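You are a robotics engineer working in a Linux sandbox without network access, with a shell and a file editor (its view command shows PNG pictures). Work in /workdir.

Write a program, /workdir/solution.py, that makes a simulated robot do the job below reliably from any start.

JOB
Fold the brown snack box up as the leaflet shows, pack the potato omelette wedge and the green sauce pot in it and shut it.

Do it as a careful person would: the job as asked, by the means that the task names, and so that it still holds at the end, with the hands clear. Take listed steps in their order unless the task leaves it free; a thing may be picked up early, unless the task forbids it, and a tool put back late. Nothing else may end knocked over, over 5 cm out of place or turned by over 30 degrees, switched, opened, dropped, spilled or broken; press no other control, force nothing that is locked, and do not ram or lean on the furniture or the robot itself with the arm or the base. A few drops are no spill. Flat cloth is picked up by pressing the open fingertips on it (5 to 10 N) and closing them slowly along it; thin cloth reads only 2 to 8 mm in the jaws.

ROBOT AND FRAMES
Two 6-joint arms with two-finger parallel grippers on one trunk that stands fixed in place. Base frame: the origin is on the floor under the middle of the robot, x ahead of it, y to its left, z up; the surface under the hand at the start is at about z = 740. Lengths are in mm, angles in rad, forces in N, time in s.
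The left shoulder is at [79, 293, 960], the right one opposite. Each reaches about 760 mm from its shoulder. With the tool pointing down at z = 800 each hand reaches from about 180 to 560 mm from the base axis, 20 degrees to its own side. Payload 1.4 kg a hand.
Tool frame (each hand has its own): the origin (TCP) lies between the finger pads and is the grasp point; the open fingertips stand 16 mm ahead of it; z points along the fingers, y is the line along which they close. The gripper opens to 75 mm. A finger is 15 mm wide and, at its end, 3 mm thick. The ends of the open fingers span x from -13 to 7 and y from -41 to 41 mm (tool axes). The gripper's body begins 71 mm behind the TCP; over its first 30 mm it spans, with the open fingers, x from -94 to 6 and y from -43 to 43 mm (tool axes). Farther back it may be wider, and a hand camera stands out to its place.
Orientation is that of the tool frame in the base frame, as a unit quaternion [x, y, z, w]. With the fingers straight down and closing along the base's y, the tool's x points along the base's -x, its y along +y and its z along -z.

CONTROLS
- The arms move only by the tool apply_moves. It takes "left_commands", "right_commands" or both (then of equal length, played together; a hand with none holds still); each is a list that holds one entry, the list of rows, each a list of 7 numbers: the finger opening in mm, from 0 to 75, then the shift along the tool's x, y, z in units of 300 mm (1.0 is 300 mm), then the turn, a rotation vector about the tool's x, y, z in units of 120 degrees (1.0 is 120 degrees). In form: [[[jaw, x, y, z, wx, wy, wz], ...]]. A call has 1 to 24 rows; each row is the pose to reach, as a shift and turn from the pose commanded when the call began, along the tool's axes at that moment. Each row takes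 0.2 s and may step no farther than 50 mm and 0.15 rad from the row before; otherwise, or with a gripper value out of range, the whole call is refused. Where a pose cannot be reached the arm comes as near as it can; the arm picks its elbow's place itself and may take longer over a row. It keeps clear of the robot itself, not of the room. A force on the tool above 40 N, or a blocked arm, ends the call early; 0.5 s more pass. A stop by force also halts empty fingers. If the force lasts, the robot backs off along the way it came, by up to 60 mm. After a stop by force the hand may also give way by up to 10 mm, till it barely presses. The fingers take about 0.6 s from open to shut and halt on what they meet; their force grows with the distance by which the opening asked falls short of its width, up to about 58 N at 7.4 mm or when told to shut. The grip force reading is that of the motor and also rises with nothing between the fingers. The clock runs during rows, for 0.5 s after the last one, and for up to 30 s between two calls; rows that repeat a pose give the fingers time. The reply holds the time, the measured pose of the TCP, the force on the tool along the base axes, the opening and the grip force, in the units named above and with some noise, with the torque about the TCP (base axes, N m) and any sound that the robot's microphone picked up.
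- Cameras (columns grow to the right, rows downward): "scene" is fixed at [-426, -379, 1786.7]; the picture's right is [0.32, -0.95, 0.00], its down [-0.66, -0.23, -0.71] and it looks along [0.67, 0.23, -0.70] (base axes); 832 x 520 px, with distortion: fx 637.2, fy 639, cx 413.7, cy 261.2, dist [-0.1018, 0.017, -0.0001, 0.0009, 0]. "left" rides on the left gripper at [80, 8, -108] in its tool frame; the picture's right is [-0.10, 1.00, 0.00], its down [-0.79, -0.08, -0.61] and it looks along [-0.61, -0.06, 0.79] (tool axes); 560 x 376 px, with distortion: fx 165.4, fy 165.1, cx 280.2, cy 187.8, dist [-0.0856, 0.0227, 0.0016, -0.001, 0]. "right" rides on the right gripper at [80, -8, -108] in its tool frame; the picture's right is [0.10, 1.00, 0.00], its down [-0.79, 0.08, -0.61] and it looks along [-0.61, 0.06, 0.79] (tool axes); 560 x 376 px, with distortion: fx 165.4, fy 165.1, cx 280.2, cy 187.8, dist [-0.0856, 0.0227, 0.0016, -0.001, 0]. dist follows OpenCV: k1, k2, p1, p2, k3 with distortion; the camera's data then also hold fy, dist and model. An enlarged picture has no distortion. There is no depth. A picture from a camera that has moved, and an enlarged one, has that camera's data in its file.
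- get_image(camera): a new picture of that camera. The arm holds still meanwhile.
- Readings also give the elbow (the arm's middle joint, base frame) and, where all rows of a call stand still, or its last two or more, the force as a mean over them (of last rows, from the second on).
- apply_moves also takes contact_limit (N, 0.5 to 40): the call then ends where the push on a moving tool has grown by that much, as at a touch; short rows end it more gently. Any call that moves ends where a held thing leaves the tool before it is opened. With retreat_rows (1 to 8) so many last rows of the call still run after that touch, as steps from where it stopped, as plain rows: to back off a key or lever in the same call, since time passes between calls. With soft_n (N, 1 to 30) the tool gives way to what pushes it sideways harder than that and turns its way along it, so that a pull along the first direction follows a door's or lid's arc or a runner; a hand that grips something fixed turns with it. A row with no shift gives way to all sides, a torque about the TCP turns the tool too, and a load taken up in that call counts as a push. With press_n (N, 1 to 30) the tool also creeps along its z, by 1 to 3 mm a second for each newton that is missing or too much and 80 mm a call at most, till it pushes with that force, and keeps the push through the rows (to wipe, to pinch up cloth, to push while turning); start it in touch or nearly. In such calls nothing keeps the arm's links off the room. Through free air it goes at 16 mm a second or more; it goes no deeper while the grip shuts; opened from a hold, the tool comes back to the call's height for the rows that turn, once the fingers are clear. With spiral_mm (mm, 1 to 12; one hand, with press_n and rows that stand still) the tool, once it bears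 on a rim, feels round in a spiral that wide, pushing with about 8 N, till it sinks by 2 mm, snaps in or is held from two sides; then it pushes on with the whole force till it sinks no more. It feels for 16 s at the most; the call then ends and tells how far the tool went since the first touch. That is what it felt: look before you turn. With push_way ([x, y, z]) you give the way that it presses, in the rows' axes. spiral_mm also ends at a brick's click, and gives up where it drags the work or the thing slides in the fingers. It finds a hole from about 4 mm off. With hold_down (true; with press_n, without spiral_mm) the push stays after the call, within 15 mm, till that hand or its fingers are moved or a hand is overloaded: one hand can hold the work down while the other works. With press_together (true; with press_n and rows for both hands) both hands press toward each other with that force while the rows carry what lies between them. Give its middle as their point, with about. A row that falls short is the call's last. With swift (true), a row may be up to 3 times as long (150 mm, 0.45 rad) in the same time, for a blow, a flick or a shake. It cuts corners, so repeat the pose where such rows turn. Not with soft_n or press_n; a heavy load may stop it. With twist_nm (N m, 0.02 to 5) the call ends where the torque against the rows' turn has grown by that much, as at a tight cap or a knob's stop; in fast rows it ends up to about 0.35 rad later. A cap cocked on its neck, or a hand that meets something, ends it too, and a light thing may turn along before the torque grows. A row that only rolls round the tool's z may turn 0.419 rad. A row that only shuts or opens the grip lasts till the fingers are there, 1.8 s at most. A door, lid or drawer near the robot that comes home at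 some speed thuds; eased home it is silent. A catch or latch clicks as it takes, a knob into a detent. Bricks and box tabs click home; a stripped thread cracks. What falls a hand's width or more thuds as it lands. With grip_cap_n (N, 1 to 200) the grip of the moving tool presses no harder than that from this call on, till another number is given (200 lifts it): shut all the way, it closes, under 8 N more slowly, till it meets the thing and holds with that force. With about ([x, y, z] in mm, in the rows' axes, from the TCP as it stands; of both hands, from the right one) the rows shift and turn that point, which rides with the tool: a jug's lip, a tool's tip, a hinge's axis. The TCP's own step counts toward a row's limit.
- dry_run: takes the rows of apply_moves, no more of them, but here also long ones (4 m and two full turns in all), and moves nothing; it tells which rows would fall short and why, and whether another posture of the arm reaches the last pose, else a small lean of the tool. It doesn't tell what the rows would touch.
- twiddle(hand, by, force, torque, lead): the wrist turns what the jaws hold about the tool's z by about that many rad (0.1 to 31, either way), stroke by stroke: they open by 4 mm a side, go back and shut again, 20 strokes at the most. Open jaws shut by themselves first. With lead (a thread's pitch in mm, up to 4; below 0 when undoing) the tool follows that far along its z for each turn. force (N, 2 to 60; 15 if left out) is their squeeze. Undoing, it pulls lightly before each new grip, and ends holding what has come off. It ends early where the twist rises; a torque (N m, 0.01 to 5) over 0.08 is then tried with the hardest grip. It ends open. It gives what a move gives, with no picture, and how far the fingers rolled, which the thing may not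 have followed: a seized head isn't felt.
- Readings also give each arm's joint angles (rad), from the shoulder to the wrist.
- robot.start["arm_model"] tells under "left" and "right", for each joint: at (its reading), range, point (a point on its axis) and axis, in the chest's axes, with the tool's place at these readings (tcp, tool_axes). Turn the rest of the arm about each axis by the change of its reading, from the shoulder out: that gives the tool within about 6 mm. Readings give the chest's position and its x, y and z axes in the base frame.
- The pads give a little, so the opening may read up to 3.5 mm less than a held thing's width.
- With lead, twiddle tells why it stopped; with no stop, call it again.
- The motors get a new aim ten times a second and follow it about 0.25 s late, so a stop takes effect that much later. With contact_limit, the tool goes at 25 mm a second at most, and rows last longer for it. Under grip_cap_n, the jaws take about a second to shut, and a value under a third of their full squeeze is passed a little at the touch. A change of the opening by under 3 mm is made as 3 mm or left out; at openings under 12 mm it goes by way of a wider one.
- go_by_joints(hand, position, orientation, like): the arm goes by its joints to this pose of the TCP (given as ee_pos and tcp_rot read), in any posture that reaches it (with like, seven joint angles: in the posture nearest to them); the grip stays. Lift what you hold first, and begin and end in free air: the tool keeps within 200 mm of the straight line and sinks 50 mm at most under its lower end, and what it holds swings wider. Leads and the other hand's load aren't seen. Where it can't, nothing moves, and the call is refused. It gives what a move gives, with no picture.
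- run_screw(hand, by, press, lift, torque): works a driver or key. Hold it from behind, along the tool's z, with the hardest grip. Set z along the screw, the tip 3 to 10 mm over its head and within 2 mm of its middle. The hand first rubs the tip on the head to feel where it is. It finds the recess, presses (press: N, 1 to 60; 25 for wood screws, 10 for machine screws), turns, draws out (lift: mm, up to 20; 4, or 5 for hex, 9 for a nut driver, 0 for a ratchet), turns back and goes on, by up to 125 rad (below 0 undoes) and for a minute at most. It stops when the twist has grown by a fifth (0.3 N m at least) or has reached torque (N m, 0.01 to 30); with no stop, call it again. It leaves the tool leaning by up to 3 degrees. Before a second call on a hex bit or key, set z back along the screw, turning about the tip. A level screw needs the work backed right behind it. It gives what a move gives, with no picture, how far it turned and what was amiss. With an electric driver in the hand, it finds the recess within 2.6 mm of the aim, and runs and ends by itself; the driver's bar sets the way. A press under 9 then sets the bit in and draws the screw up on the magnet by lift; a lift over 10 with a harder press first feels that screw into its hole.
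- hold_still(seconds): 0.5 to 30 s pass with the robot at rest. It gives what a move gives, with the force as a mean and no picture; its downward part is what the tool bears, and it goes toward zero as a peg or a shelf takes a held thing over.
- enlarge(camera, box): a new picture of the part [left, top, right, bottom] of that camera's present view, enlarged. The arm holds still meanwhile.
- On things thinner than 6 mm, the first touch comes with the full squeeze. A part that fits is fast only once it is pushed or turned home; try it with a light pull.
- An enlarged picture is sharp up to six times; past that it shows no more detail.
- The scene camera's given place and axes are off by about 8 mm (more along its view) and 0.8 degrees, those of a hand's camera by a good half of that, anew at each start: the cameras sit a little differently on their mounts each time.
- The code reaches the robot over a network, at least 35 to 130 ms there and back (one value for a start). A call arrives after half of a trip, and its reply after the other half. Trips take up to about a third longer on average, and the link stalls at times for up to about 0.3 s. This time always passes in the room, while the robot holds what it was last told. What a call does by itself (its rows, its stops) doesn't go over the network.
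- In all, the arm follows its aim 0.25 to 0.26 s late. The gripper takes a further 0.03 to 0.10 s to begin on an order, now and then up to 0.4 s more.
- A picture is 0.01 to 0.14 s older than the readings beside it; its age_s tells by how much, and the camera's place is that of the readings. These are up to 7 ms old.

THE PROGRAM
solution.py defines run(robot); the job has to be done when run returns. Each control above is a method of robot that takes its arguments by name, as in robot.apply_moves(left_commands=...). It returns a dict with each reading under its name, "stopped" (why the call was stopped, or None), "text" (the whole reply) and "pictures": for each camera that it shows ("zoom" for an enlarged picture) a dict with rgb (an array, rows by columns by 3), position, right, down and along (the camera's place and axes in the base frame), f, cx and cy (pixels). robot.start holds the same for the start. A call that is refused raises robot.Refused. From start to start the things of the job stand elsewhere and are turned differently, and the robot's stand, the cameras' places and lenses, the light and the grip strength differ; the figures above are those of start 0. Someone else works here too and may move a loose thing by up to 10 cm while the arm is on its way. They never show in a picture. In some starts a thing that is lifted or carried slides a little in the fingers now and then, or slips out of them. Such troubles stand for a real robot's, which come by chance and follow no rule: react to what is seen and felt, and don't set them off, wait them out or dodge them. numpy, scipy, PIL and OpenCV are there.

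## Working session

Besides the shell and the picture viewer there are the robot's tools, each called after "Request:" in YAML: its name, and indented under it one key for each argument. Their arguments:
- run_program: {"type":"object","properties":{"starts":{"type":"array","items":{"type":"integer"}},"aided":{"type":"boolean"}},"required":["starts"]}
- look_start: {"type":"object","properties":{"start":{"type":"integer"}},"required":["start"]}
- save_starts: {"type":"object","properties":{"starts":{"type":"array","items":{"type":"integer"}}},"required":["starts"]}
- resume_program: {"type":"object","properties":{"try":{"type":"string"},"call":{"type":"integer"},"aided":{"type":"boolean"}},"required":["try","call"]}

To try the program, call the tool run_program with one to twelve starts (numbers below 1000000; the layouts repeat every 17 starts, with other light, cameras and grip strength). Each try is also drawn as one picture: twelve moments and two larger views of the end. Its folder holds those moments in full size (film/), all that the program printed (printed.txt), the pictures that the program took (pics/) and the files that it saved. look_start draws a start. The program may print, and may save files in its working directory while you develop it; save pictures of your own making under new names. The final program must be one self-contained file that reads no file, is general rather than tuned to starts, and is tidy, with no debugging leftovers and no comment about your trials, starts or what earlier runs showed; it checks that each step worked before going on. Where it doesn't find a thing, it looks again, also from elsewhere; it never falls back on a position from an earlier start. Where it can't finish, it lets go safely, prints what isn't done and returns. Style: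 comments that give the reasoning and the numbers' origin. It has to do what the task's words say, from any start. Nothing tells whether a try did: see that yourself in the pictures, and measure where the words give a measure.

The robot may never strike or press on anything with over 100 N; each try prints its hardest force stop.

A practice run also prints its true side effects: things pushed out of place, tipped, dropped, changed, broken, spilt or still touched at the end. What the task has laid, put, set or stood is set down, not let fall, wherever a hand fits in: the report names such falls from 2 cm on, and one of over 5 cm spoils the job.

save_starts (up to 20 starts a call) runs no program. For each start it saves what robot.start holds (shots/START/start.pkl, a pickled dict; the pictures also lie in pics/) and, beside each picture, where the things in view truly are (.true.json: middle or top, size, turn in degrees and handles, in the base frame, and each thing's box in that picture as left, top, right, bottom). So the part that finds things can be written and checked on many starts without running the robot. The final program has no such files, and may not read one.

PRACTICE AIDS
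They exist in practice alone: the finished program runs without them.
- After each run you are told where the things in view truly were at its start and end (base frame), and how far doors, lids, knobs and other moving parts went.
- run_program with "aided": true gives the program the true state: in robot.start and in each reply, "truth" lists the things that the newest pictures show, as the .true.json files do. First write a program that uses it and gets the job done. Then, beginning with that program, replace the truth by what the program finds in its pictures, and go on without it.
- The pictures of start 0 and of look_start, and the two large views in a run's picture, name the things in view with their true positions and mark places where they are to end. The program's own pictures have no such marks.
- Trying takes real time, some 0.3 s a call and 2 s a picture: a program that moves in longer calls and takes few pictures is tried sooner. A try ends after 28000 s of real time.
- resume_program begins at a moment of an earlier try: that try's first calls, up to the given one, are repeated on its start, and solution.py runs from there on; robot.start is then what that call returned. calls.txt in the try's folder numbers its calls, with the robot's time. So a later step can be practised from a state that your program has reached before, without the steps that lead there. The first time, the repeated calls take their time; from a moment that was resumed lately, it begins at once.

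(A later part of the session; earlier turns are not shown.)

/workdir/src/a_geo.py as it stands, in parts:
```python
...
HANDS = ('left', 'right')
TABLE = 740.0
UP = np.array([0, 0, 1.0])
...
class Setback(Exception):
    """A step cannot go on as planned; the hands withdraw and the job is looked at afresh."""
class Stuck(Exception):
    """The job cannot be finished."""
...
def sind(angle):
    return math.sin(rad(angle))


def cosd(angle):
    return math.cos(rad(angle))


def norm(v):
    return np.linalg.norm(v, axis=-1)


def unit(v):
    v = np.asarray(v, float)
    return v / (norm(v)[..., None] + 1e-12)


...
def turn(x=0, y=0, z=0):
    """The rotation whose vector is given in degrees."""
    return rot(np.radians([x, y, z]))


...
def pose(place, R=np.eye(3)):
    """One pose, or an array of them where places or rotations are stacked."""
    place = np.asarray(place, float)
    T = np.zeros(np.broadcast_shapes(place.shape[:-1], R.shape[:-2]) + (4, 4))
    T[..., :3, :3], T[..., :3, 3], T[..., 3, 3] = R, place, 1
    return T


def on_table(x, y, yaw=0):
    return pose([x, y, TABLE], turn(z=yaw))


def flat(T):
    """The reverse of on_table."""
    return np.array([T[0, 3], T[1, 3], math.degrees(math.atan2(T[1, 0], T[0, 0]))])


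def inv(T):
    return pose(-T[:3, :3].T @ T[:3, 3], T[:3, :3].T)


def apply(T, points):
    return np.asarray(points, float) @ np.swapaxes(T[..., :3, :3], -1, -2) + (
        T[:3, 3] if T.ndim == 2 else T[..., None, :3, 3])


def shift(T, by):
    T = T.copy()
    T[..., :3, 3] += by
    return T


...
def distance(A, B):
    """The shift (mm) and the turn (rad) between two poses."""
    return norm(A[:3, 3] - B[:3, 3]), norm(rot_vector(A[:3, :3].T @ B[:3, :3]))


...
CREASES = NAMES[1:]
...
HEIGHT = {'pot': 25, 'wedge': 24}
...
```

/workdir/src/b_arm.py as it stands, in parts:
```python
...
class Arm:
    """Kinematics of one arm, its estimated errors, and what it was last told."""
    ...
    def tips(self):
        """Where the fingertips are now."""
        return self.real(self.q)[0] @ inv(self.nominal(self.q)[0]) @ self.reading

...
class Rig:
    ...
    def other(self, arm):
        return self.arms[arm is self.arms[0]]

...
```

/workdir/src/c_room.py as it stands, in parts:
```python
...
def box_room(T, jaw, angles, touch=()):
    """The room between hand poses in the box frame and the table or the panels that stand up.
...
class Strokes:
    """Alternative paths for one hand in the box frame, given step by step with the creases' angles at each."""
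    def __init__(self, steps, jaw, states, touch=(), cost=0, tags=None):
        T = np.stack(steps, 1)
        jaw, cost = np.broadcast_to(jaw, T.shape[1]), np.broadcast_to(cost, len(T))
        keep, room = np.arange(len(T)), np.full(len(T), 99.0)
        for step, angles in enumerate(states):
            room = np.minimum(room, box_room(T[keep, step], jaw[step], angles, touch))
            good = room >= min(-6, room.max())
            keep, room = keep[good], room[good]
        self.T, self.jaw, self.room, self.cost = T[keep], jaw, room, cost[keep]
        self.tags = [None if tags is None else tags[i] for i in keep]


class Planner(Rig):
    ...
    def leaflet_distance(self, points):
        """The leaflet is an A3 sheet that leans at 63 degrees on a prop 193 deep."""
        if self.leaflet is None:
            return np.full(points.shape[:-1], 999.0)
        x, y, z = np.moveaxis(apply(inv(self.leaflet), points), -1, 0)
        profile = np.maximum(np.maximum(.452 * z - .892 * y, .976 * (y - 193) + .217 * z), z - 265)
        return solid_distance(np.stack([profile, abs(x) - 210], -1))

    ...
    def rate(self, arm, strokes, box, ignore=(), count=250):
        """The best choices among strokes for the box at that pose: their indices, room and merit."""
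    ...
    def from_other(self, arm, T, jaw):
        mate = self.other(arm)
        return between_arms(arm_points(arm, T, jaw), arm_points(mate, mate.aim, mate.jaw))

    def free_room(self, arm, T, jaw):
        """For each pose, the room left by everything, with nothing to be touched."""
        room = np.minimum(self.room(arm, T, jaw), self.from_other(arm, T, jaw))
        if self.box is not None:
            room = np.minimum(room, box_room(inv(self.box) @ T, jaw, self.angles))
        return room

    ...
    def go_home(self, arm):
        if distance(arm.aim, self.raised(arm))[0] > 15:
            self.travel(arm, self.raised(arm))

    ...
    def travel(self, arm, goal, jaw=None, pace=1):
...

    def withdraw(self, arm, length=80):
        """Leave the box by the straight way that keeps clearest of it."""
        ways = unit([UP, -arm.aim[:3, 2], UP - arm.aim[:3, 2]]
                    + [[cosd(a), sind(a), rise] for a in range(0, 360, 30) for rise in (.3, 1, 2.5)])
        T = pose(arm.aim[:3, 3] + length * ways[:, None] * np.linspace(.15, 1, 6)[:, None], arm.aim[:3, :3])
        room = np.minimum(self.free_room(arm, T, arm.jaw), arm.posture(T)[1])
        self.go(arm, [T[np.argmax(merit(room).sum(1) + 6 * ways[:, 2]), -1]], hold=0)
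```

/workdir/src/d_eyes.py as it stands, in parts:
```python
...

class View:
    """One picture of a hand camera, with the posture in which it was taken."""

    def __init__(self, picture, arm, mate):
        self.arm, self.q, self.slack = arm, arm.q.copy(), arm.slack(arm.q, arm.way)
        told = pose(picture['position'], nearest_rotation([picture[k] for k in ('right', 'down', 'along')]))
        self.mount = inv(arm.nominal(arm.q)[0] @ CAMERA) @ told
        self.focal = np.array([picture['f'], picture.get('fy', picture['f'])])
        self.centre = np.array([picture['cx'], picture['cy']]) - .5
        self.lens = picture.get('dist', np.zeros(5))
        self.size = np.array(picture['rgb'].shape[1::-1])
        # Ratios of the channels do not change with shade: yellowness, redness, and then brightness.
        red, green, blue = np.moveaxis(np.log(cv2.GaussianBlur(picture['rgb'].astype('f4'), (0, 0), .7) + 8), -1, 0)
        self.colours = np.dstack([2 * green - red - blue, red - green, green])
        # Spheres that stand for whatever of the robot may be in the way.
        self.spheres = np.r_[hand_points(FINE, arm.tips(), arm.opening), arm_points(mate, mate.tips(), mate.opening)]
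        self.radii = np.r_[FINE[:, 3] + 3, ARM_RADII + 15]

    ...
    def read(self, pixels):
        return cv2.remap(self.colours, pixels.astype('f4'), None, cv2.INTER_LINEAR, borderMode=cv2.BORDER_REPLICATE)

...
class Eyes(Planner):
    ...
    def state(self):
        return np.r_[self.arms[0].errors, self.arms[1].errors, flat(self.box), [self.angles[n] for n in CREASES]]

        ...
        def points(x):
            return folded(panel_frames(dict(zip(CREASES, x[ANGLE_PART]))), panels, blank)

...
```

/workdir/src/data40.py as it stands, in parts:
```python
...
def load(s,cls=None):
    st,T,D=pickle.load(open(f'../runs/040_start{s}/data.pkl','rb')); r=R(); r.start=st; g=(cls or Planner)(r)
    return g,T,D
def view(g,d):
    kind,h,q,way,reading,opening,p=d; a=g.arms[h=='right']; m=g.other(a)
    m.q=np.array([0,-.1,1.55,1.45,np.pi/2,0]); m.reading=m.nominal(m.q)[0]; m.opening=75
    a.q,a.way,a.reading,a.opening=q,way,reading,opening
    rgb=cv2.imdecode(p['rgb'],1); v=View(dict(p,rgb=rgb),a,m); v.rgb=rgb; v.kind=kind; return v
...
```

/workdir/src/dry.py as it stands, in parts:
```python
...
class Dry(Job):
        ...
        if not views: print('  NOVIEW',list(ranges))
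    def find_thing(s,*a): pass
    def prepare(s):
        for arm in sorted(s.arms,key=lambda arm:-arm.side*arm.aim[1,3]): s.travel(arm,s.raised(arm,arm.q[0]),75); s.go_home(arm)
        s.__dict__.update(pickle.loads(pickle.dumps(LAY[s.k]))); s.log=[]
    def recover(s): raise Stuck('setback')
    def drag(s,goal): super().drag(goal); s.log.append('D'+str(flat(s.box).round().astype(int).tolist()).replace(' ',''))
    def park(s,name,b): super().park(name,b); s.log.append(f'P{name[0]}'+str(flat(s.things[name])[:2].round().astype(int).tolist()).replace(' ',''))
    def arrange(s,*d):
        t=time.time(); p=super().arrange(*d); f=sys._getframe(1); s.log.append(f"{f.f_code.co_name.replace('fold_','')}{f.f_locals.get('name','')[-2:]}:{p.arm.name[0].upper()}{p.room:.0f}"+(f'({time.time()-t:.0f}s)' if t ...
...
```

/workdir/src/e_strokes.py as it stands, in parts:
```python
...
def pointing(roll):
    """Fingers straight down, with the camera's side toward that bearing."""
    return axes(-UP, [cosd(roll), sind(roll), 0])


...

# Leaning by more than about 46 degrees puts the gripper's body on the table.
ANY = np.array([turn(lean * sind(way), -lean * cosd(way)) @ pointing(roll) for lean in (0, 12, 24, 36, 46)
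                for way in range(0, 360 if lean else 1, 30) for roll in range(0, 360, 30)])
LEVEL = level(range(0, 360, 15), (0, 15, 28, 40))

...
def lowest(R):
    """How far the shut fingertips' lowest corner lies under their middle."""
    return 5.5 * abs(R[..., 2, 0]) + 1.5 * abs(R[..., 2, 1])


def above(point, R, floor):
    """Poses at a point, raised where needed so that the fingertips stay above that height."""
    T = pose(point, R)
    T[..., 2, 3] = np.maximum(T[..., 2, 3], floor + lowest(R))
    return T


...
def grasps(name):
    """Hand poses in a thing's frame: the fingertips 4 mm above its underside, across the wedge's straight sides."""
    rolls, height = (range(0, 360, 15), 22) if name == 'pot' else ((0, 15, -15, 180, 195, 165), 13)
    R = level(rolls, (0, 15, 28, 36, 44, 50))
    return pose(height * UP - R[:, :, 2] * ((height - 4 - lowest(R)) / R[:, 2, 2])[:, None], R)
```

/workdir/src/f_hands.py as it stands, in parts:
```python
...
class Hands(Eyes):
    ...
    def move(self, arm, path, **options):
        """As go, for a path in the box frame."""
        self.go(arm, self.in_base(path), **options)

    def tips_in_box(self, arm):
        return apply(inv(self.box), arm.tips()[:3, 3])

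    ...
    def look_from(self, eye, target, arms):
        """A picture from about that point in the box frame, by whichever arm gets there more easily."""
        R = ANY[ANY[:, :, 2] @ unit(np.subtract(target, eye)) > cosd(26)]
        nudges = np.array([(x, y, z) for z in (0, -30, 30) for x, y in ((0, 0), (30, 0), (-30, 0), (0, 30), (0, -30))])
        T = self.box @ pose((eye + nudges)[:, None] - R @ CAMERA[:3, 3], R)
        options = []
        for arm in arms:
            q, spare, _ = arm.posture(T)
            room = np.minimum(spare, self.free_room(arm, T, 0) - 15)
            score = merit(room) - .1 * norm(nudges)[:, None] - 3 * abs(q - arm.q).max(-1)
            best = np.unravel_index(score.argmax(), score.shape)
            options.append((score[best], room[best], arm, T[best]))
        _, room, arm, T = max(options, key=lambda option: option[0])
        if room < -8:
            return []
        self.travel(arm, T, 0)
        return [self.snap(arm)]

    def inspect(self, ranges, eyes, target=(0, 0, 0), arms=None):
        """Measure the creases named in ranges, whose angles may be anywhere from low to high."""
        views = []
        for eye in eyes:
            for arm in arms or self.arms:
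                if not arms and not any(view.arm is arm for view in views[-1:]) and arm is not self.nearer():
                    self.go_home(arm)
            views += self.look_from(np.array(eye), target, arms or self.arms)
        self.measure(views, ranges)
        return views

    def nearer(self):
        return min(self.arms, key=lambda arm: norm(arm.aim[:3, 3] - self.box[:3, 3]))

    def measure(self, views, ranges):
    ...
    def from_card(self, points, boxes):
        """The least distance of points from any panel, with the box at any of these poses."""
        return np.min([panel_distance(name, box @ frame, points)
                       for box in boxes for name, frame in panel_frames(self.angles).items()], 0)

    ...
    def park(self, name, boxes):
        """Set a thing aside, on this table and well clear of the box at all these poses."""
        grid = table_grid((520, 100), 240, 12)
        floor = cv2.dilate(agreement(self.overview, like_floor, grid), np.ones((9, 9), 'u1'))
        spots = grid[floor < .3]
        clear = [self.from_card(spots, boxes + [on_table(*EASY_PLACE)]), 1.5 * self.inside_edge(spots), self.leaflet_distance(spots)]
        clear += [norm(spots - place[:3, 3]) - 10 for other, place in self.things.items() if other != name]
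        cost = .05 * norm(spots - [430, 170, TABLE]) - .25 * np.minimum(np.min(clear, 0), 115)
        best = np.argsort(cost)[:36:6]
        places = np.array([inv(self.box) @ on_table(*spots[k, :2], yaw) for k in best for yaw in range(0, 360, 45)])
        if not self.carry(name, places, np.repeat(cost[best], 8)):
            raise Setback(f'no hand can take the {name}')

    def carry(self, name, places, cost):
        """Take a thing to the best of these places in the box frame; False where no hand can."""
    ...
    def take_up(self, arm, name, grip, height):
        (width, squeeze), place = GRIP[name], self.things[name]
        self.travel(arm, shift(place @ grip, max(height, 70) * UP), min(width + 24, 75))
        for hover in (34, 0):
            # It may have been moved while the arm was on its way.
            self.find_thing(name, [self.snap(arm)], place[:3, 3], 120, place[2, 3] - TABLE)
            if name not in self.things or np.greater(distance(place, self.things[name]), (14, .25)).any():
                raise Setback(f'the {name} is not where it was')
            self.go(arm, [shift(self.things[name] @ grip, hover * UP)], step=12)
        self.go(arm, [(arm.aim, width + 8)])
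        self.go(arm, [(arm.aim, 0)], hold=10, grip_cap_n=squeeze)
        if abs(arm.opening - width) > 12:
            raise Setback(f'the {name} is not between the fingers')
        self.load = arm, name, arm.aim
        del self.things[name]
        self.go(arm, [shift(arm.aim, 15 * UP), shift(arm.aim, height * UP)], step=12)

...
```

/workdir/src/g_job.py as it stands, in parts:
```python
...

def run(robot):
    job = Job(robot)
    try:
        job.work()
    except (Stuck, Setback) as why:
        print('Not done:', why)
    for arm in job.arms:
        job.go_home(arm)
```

```bash
cd /workdir; df -h . | tail -1; ls runs/040_start0 runs/040_start0/pics | head -24 | tr '\n' ' '; du -sh runs/040_start0; head -c 900 runs/040_start0/pics/00*_left.json | head -60 | tr -d ' \n' | cut -c1-900; echo; head -5 runs/040_start0/calls.txt | cut -c1-200; cat dev/aid.py | cut -c1-240
```

```text
/dev/vda        252G  2.2G   79G   3% /
runs/040_start0: calls.txt data.pkl film film.png pics printed.txt solution.py  runs/040_start0/pics: 000_left.json 000_left.png 000_right.json 000_right.png 000_scene.json 000_scene.png 008_left.json 008_left.png 009_zoom.json 009_zoom.png 013_left.json 013_left.png 016_left.json 016_left.png 22M	runs/040_start0
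==>runs/040_start0/pics/000_left.json<=={"position":[272.2,185.7,1059.1],"right":[0.0985,0.9951,-0.0049],"down":[0.7849,-0.0746,0.615],"along":[0.6116,-0.0645,-0.7885],"f":165.4,"cx":280.2,"cy":187.8,"fy":165.1,"dist":[-0.0856,0.0227,0.0016,-0.001,0],"model":"radial","age_s":0.041}==>runs/040_start0/pics/008_left.json<=={"position":[201.0,309.1,1155.2],"right":[0.0902,0.9954,0.031],"down":[0.6065,-0.0796,0.791],"along":[0.7899,-0.0526,-0.611],"f":165.4,"cx":280.2,"cy":187.8,"fy":165.1,"dist":[-0.0856,0.0227,0.0016,-0.001,0],"model":"radial","age_s":0.028}

1 0.8 s go_by_joints
2 2.6 s apply_moves
3 4.4 s apply_moves
4 5.2 s go_by_joints
5 7.0 s apply_moves
def truth(o): return {t['name'].replace('brown snack box ','').replace('brown snack ',''):t for t in o.get('truth',[])}
SHORT={'right ear':'ear-','left ear':'ear+','right side wall':'wall-','left side wall':'wall+','front wall':'front','wall top':'top','inner wall':'inner','back wall':'back','lid':'lid','lid flap':'flap'}
def tang(o): return {SHORT[n]:t['now'] for n,t in truth(o).items() if n in SHORT and 'now' in t}
def angs(o):
    b=truth(o).get('box',{})
    return ' '.join(f"{n}={a:.0f}" for n,a in sorted(tang(o).items()) if abs(a)>.6 and(n in globals().get('ONLY',[n])))+' box %d %d %d %d t%d'%(*b.get('centre',[0]*3),b.get('yaw',0),b.get('tilt',0))
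def boxT(o):
    b=truth(o)['box']; return pose([*b['centre'][:2],740],rv([0,0,np.radians(b['yaw']-180)]))
def show(g,h,B,tag=''):
    a=g.arm[h]; T=inv(B)@a.true(); D=inv(B)@a.des
    print(f"t{g.o.get('time',0):.0f}",tag,h[0],'p',T[:3,3].round(),'err',(T[:3,3]-D[:3,3]).round(),'jaw',round(a.opening),'G',round(a.grip),'|',angs(g.o),*[l for l in g.o['text'].split('\n') if 'heard' in l])
def setup(robot):
    k=min(CAL,key=lambda s:np.linalg.norm(np.array(CAL[s]['start']['right_ee_pos'])-robot.start['right_ee_pos'])) if 'START' not in globals() else START
    g=Folder(robot,CAL[k]['start']); g.setup()
    for h,a in g.arm.items(): a.cal=np.array(CAL[k][h]); a.des=a.true()
    if 'START' in globals(): g.o=robot.get_image(camera='scene')
    see(g); return g
def see(g):
    T=truth(g.o); g.B=boxT(g.o); g.ang.update(tang(g.o))
    if 'box' in T:
        P=[(t['pivot'],n) for n,t in T.items() if n in('left side wall','right side wall','front wall','back wall')]
        Q={'left side wall':(81,0),'right side wall':(-81,0),'front wall':(0,62),'back wall':(0,-62)}
        if len(P)>2: g.B[:2,3]=np.mean([np.array(p[:2])-g.B[:2,:2]@Q[n] for p,n in P]+[g.B[:2,3]],0)
    for n,k,r in(('green sauce pot','pot',28),('potato omelette wedge','wedge',40)):
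        if n in T: g.things[k]=(np.array(T[n]['centre']),r)
    if 'leaflet' in T:
        t=T['leaflet']; L=pose([*t['centre'][:2],740],rv([0,0,rad(t['yaw'])]))
        if app(inv(L),g.B[:3,3])[1]>0: L=L@pose([0,0,0],rv([0,0,np.pi]))
        g.leaflet=L@pose([0,-96.5,0])
```

```bash
cd /workdir/src; python - <<'E'
s=open('c_room.py').read()
s=s.replace("""        self.T, self.jaw, self.room, self.cost = T[keep], jaw, room, cost[keep]
""","""        # Some strokes are tight by their nature; the roomiest of them then counts as having enough.
        room = np.maximum(room, room * 10 / np.clip(room.max(), 1, 10))
        self.T, self.jaw, self.room, self.cost = T[keep], jaw, room, cost[keep]
""")
s=s.replace("pace)\n\n\n    def withdraw","pace)\n\n    def withdraw")
open('c_room.py','w').write(s)

s=open('e_strokes.py').read()
s=s.replace("""ANY = np.array([turn(lean * sind(way), -lean * cosd(way)) @ pointing(roll) for lean in (0, 12, 24, 36, 46)
                for way in range(0, 360 if lean else 1, 30) for roll in range(0, 360, 30)])
""","""ANY = leaning(0, 12, 24, 36, 46)
""").replace("""# Leaning by more than about 46""","""def leaning(*leans):
    return np.array([turn(lean * sind(way), -lean * cosd(way)) @ pointing(roll) for lean in leans
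                     for way in range(0, 360 if lean else 1, 30) for roll in range(0, 360, 30)])


# Leaning by more than about 46""")
s=s.replace("""    return pose(height * UP - R[:, :, 2] * ((height - 4 - lowest(R)) / R[:, 2, 2])[:, None], R)""",
"""    return pose(height * UP - R[:, :, 2] * ((height - 4 - lowest(R)) / R[:, 2, 2])[:, None], R)


def rakes(top, ways, angles):
    \"\"\"Shut fingertips on a thing's top draw it along; with the camera to one side they can lean and reach farthest.\"\"\"
    R = leaning(36, 46, 54, 61)
    start, ends = (np.concatenate([above(top + part * way, R, top[2]) for way in ways]) for part in (0, 1))
    return Strokes([shift(start, 50 * UP), start, ends, shift(ends, 50 * UP)], 0, [angles] * 4,
                   cost=.05 * lean(start) + np.repeat(range(len(ways)), len(R)))""")
open('e_strokes.py','w').write(s)

s=open('f_hands.py').read()
s=s.replace("""        R = ANY[ANY[:, :, 2] @ unit(np.subtract(target, eye)) > cosd(26)]
        nudges = np.array([(x, y, z) for z in (0, -30, 30) for x, y in ((0, 0), (30, 0), (-30, 0), (0, 30), (0, -30))])
""","""        # The part of the picture that the fingers leave free is centred 15 degrees off their direction.
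        R = ANY[ANY @ [-sind(15), 0, cosd(15)] @ unit(np.subtract(target, eye)) > cosd(24)]
        nudges = np.array([(x * far, y * far, z) for z in (0, -35, 35) for far in (30, 70)
                           for x, y in ((0, 0), (1, 0), (-1, 0), (0, 1), (0, -1))])
""")
s=s.replace("""        best = np.argsort(cost)[:36:6]
        places = np.array([inv(self.box) @ on_table(*spots[k, :2], yaw) for k in best for yaw in range(0, 360, 45)])
        if not self.carry(name, places, np.repeat(cost[best], 8)):
            raise Setback(f'no hand can take the {name}')
""","""        cost[np.min(clear, 0) < 55] = np.inf
        best = []
        while len(best) < 16 and cost.min() < np.inf:
            best.append((cost.min(), spots[cost.argmin()]))
            cost[norm(spots - best[-1][1]) < 45] = np.inf
        places = np.array([inv(self.box) @ on_table(*spot[:2], yaw) for _, spot in best for yaw in range(0, 360, 45)])
        if not best or not self.carry(name, places, np.repeat([cost for cost, _ in best], 8)):
            self.rake(name)

    def rake(self, name):
        \"\"\"Draw a thing that no hand can grasp toward a shoulder, under a push of 3 N that leaves no dent.\"\"\"
        place, options = self.things[name], []
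        for arm in self.arms:
            toward = unit((arm.points[0] - place[:3, 3]) * [1, 1, 0])
            ways = [length * turn(z=angle) @ toward for length in (100, 50) for angle in (0, 25, -25, 50, -50, 75, -75)]
            for rank, way in enumerate(ways):
                track = place[:3, 3] + np.outer([.5, 1], way)
                clear = [self.from_card(track, [self.box]), self.leaflet_distance(track)]
                clear += [norm(track - T[:3, 3]) - 35 for other, T in self.things.items() if other != name]
                if np.min(clear) > 45:
                    strokes = rakes(apply(inv(self.box), place[:3, 3] + HEIGHT[name] * UP), way @ self.box[:3, :3], self.angles)
                    (k, *_), (room, *_), (score, *_) = self.rate(arm, strokes, self.box, (name,))
                    options.append((score - rank, room, arm, strokes.T[k], way))
        _, room, arm, path, way = max(options, key=lambda option: option[0], default=(0, -99, None, None, None))
        if room < -3:
            raise Setback(f'no hand can reach the {name}')
        self.go_home(self.other(arm))
        self.travel(arm, self.box @ path[0], 0)
        self.check_thing(name, arm)
        push = self.box[:3, :3].T @ (1.5 * unit(way) - 3 * UP)
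        self.move(arm, [shift(path[1], 6 * UP), path[1], (path[1], 0, -3 * UP)], step=10, hold=2)
        self.move(arm, [(path[1], 0, push), (path[2], 0, push), path[2], path[3]], step=8)
        self.find_thing(name, [self.snap(arm)], place[:3, 3] + way / 2, 120)
        raise Setback(f'the {name} had to be drawn nearer first')

    def check_thing(self, name, arm):
        \"\"\"It may have been moved while the arm was on its way.\"\"\"
        place = self.things[name]
        self.find_thing(name, [self.snap(arm)], place[:3, 3], 120, place[2, 3] - TABLE)
        if name not in self.things or np.greater(distance(place, self.things[name]), (14, .25)).any():
            raise Setback(f'the {name} is not where it was')
""")
s=s.replace("""            # It may have been moved while the arm was on its way.
            self.find_thing(name, [self.snap(arm)], place[:3, 3], 120, place[2, 3] - TABLE)
            if name not in self.things or np.greater(distance(place, self.things[name]), (14, .25)).any():
                raise Setback(f'the {name} is not where it was')
""","""            self.check_thing(name, arm)
""")
s=s.replace("""        views = []
        for eye in eyes:
            for arm in arms or self.arms:
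                if not arms and not any(view.arm is arm for view in views[-1:]) and arm is not self.nearer():
                    self.go_home(arm)
            views += self.look_from(np.array(eye), target, arms or self.arms)
        self.measure(views, ranges)
        return views

    def nearer(self):
        return min(self.arms, key=lambda arm: norm(arm.aim[:3, 3] - self.box[:3, 3]))
""","""        views = [view for eye in eyes for view in self.look_from(np.array(eye), target, arms or self.arms)]
        self.measure(views, ranges)
        return views
""")
s=s.replace("""            room = np.minimum(spare, self.free_room(arm, T, 0) - 15)
""","""            room = np.minimum(np.minimum(self.room(arm, T, 0), box_room(inv(self.box) @ T, 0, self.angles)) - 15, spare)
            if len(arms) == 1:
                room = np.minimum(room, self.from_other(arm, T, 0))
""").replace("""            return []
        self.travel(arm, T, 0)
""","""            return []
        if len(arms) > 1:
            self.go_home(self.other(arm))
        self.travel(arm, T, 0)
""")
open('f_hands.py','w').write(s)
s=open('e_strokes.py').read()
s=s.replace("def rakes(top, ways, angles):","def rakes(top, way, angles):").replace("""    R = leaning(36, 46, 54, 61)
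    start, ends = (np.concatenate([above(top + part * way, R, top[2]) for way in ways]) for part in (0, 1))
    return Strokes([shift(start, 50 * UP), start, ends, shift(ends, 50 * UP)], 0, [angles] * 4,
                   cost=.05 * lean(start) + np.repeat(range(len(ways)), len(R)))""","""    T = above(top, leaning(36, 46, 54, 61), top[2])
    return Strokes([shift(T, 50 * UP), T, shift(T, way), shift(T, way + 50 * UP)], 0, [angles] * 4, cost=.05 * lean(T))""")
open('e_strokes.py','w').write(s)
s=open('dry.py').read()
s=s.replace("    def recover(s): raise Stuck('setback')","""    def recover(s):
        if not s.log[-1].startswith('rake'): raise Stuck('setback')
    def rake(s,name): s.log.append('rake'+name[0]); super().rake(name)
    def find_thing(s,name,v,mid,*a): s.things[name]=shift(s.things[name],2*(mid-s.things[name][:3,3])*(sys._getframe(1).f_code.co_name=='rake'))""").replace("    def find_thing(s,*a): pass\n","")
open('dry.py','w').write(s)
E
cat > x_aid.py <<'E'

# ---- dev hook
import pickle,sys,time,traceback,base64,os
np.set_printoptions(precision=1,suppress=True,linewidth=200)
SHORT={'right ear':'ear-','left ear':'ear+','right side wall':'wall-','left side wall':'wall+','front wall':'front','wall top':'top','inner wall':'inner','back wall':'back','lid':'lid','lid flap':'flap'}
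LOG=open('log.txt','w'); REC=[]; CFG=globals().get('CFG',{})
def log(*a): print(*a,file=LOG,flush=True)
def fa(A): return ' '.join(f'{n}={A[n]:.0f}' for n in CREASES if n in A and abs(A[n])>.6)
class Spy:
    def __init__(s,r): s.r=r; s.start=r.start; s.Refused=r.Refused; s.n=0; s.T={}; s.A={}; s.t=0; s.see(r.start)
    def see(s,o):
        s.t=o.get('time',s.t); T={t['name'].replace('brown snack box ','').replace('brown snack ',''):t for t in o.get('truth',[])}; s.T.update(T)
        s.A.update({SHORT[n]:t['now'] for n,t in T.items() if n in SHORT and 'now' in t}); s.last=o
    def __getattr__(s,k):
        def f(**kw):
            s.n+=1; o=getattr(s.r,k)(**kw); s.see(o); h=[l for l in o['text'].split('\n') if 'heard' in l]
            if o.get('stopped') or h: log('   !',s.n,o.get('stopped'),*h)
            return o
        return f
    def tbox(s):
        b=s.T.get('box'); return f"[{b['centre'][0]:.0f} {b['centre'][1]:.0f} {(b['yaw']+360)%360-180:.0f} t{b.get('tilt',0):.0f}]" if b else ''
def pack_view(v):
    d=dict(v.__dict__); d['arm']=v.arm.name; d.pop('colours'); return d
_Job=Job
class Job(_Job):
    def snap(s,arm):
        v=super().snap(arm); v.png=cv2.imencode('.png',s.robot.last['pictures'][arm.name]['rgb'])[1]; v.n=s.robot.n; return v
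    def go_together(s,paths,**k):
        super().go_together(paths,**k); f=sys._getframe(1)
        while f.f_code.co_name in('go','move'): f=f.f_back
        if f.f_code.co_name!='travel' and s.box is not None:
            for a in paths: log(f'    {s.robot.n} {f.f_code.co_name}',a.name[0],s.tips_in_box(a).round(),'err',((a.tips()-a.aim)[:3,3]@s.box[:3,:3]).round(),f'jaw {a.opening:.0f} |',fa(s.robot.A),s.robot.tbox())
    ranges=None
    def measure(s,views,ranges):
        s.ranges=ranges; s.before=s.state(),s.spread.copy(); super().measure(views,ranges); s.ranges=None
    def follow(s,views,*a):
        x,P=s.before if s.ranges is not None else(s.state(),s.spread.copy()); r=super().follow(views,*a); A=s.robot.A
        REC.append(dict(n=s.robot.n,step=s.title,ranges=s.ranges,args=a,x=x,P=P,views=[pack_view(v) for v in views],A=dict(A),T=pickle.loads(pickle.dumps(s.robot.T)),after=s.state(),card=[a.card for a in s.arms],things=dict(s.things),r=r))
        bad={n:f'{s.angles[n]:.0f}/{A[n]:.0f}' for n in A if abs(s.angles[n]-A[n])>4}
        log(f'  {s.robot.n} see',list(s.ranges or[]),len(views),r,flat(s.box),s.robot.tbox(),bad or'',''if A else fa(s.angles))
        if CFG.get('angles'): s.angles={**s.angles,**A}
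        return r
    def find_thing(s,name,views,*a):
        r=super().find_thing(name,views,*a); t=[t for n,t in s.robot.T.items() if name in n.split()]
        REC.append(dict(n=s.robot.n,thing=name,args=a,x=s.state(),views=[pack_view(v) for v in views] if len(views)<3 else[],T=t,card=[a.card for a in s.arms],r=r))
        log(f'  {s.robot.n} {name} {r:.2f}',flat(s.things[name]) if name in s.things else None,*[(np.round(q['centre']),round(q['yaw'])) for q in t]); return r
    title='prepare'
    def next_step(s):
        r=super().next_step(); s.title=r and ' '.join([r[0].__name__,*r[1:]]); log(f'== {s.robot.n} t{s.robot.t:.0f}',s.title,'|',fa(s.angles),'| true',fa(s.robot.A)); s.steps.append(s.title)
        d={k:v for k,v in s.__dict__.items() if k not in('robot','overview','arms')}; d['arms']=[a.__dict__ for a in s.arms]; d['overview']=[pack_view(v) for v in s.overview]
        pickle.dump(d,open(f'state{s.robot.n}.pkl','wb'))
        if s.title and s.title.startswith(CFG.get('stop','#')): return None
        return r
    def arrange(s,*d):
        t=time.process_time(); p=super().arrange(*d); log(f'  plan {p.arm.name} room {p.room:.0f} cpu {time.process_time()-t:.0f}',*[f'z{P[1,:3,2]}x{P[1,:3,0]}' for P in p.paths]); return p
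    def recover(s): log('  RECOVER',sys.exc_info()[1]); s.steps.append('!'); super().recover()
    def prepare(s):
        if 'state' not in CFG: return super().prepare()
def unpack_view(d,arms):
    v=View.__new__(View); v.__dict__.update(d); v.arm=arms[d['arm']=='right']; v.colours=colours_of(cv2.imdecode(d['png'],1)); return v
def run(robot):
    r=Spy(robot)
    if 'state' in CFG:
        d=pickle.load(open(CFG['state'],'rb')); job=Job.__new__(Job); arms=[Arm.__new__(Arm) for _ in HANDS]
        for a,x in zip(arms,d['arms']): a.__dict__.update(x)
        job.__dict__.update(d,robot=r,arms=arms,overview=[unpack_view(v,arms) for v in d['overview']]); r.n=int(CFG['state'].split('state')[-1][:-4]); r.A=dict(job.angles) if r.T else{}
    else: job=Job(r)
    job.steps=[]
    try: finish(job)
    except Exception: log(traceback.format_exc()); print(traceback.format_exc()[-500:])
    finally:
        pickle.dump(([a.__dict__ for a in job.arms],REC),open('rec.pkl','wb'))
        print(f't{r.t:.0f} n{r.n}',','.join(str(t).replace('fold_ear','').replace('fold','F').replace('lift','L').replace(' ','') for t in job.steps))
E
python - <<'E'
s=open('/workdir/src/d_eyes.py').read()
s=s.replace("""        # Ratios of the channels do not change with shade: yellowness, redness, and then brightness.
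        red, green, blue = np.moveaxis(np.log(cv2.GaussianBlur(picture['rgb'].astype('f4'), (0, 0), .7) + 8), -1, 0)
        self.colours = np.dstack([2 * green - red - blue, red - green, green])
""","""        self.colours = colours_of(picture['rgb'])
""").replace("""class View:
""","""def colours_of(rgb):
    \"\"\"Yellowness, redness and brightness; the first two are ratios of the channels, which shade does not change.\"\"\"
    red, green, blue = np.moveaxis(np.log(cv2.GaussianBlur(rgb.astype('f4'), (0, 0), .7) + 8), -1, 0)
    return np.dstack([2 * green - red - blue, red - green, green])


class View:
""")
open('/workdir/src/d_eyes.py','w').write(s)
s=open('/workdir/src/g_job.py').read()
s=s.replace("""def run(robot):
    job = Job(robot)
    try:""","""def run(robot):
    finish(Job(robot))


def finish(job):
    try:""")
open('/workdir/src/g_job.py','w').write(s)
E
cat > mk.sh <<'E'
#!/bin/bash
# ./mk.sh            -> final program;  ./mk.sh "{'angles':1}" [extra.py] -> with dev hook
cd /workdir/src; cat a_geo.py b_arm.py c_room.py d_eyes.py e_strokes.py f_hands.py g_job.py > ../solution.py
if [ -n "$1" ]; then echo "CFG=$1" >> ../solution.py; cat x_aid.py $2 >> ../solution.py; fi
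python -c "compile(open('../solution.py').read(),'s','exec')"
E
export OMP_NUM_THREADS=1 OPENBLAS_NUM_THREADS=1; (timeout 550 python dry.py 0 2 5 > /tmp/d1.txt 2>&1 &  timeout 550 python dry.py 9 11 15 > /tmp/d2.txt 2>&1; wait); cat /tmp/d1.txt /tmp/d2.txt
```

```text
pack wedge: the wedge had to be drawn nearer first
0 OK [400. -16. -41.] calls 249 pics 65 sim 694 cpu 34 
    pot:L15 Pp[580,232] liftl+:R15 foldl+:R15 D[394,-63,-20] liftl-:R15 D[394,-63,-32] foldl-:L23 earr+:L19 D[394,-63,-20] earr-:L17 lifter:L10 D[319,-63,-32] front:L8 D[394,-63,-20] liftap:R15 foldap:R17 D[444,-123,-32] raise_lid:L2(10s) pot:L28 rakew wedge:L44 shut:L11
2 OK [ 467. -155.    8.] calls 273 pics 72 sim 746 cpu 36 
    pot:L0 Pp[448,244] D[444,-153,-8] liftl+:R15 D[469,-63,-32] foldl+:R21 D[469,-123,-44] liftl-:R8 D[494,-93,-44] foldl-:L14 D[444,-63,-8] earr+:L17 wedge:L28 Pw[580,232] D[494,-63,-8] earr-:L17 D[444,-3,-8] lifter:L10 D[444,-123,4] front:L11 liftap:R15 foldap:R6 D[469,-123,-32] raise_lid:L1(12s) pot:L28 wedge:L44 shut:L10
5 OK [ 437. -143.  -75.] calls 237 pics 63 sim 654 cpu 30 
    liftl+:R15 D[394,-63,-20] foldl+:R16 D[419,-93,-20] liftl-:R15 foldl-:L18 earr+:L19 earr-:L17 D[394,-63,-20] lifter:L10 D[319,-123,-32] front:L8 D[394,-63,-20] liftap:R15 foldap:R17 D[369,-183,-20] raise_lid:L2(11s) pot:L36 wedge:R50 Pw[508,100] wedge:L36 shut:L11
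9 OK [ 355. -132.  -10.] calls 243 pics 64 sim 670 cpu 30 
    liftl+:R15 foldl+:R14 liftl-:R8 pot:L0 Pp[520,232] wedge:R44 Pw[448,208] D[419,-63,-32] foldl-:L20 earr+:L10 earr-:L17 D[394,-63,-20] lifter:L10 D[319,-63,-32] front:L3 D[394,-63,-20] liftap:R15 foldap:R17 D[444,-93,-44] raise_lid:L2(10s) pot:L15 wedge:L44 shut:L9
11 OK [ 346. -170.  -29.] calls 244 pics 64 sim 671 cpu 30 
    pot:L0 Pp[532,208] liftl+:R15 foldl+:R19 liftl-:R15 D[419,-63,-32] foldl-:L20 wedge:R44 Pw[640,-116] earr+:L18 earr-:L17 D[394,-63,-20] lifter:L10 D[319,-63,-32] front:L8 D[394,-63,-20] liftap:R15 foldap:R13 D[444,-93,-44] raise_lid:L2(10s) pot:L15 wedge:R44 shut:L9
15 OK [386. -56. -26.] calls 223 pics 58 sim 626 cpu 29 
    liftl+:R15 foldl+:R16 liftl-:R15 D[395,-62,-32] foldl-:L23 earr+:L19 D[393,-63,-20] earr-:L17 lifter:L10 D[319,-63,-32] front:L4 D[394,-63,-20] liftap:R15 foldap:R17 D[444,-123,-32] raise_lid:L2(10s) pot:R44 wedge:L28 shut:L11
```

```bash
cd /workdir/src; ./mk.sh "{'angles':1}"
```

```text
(no output)
```

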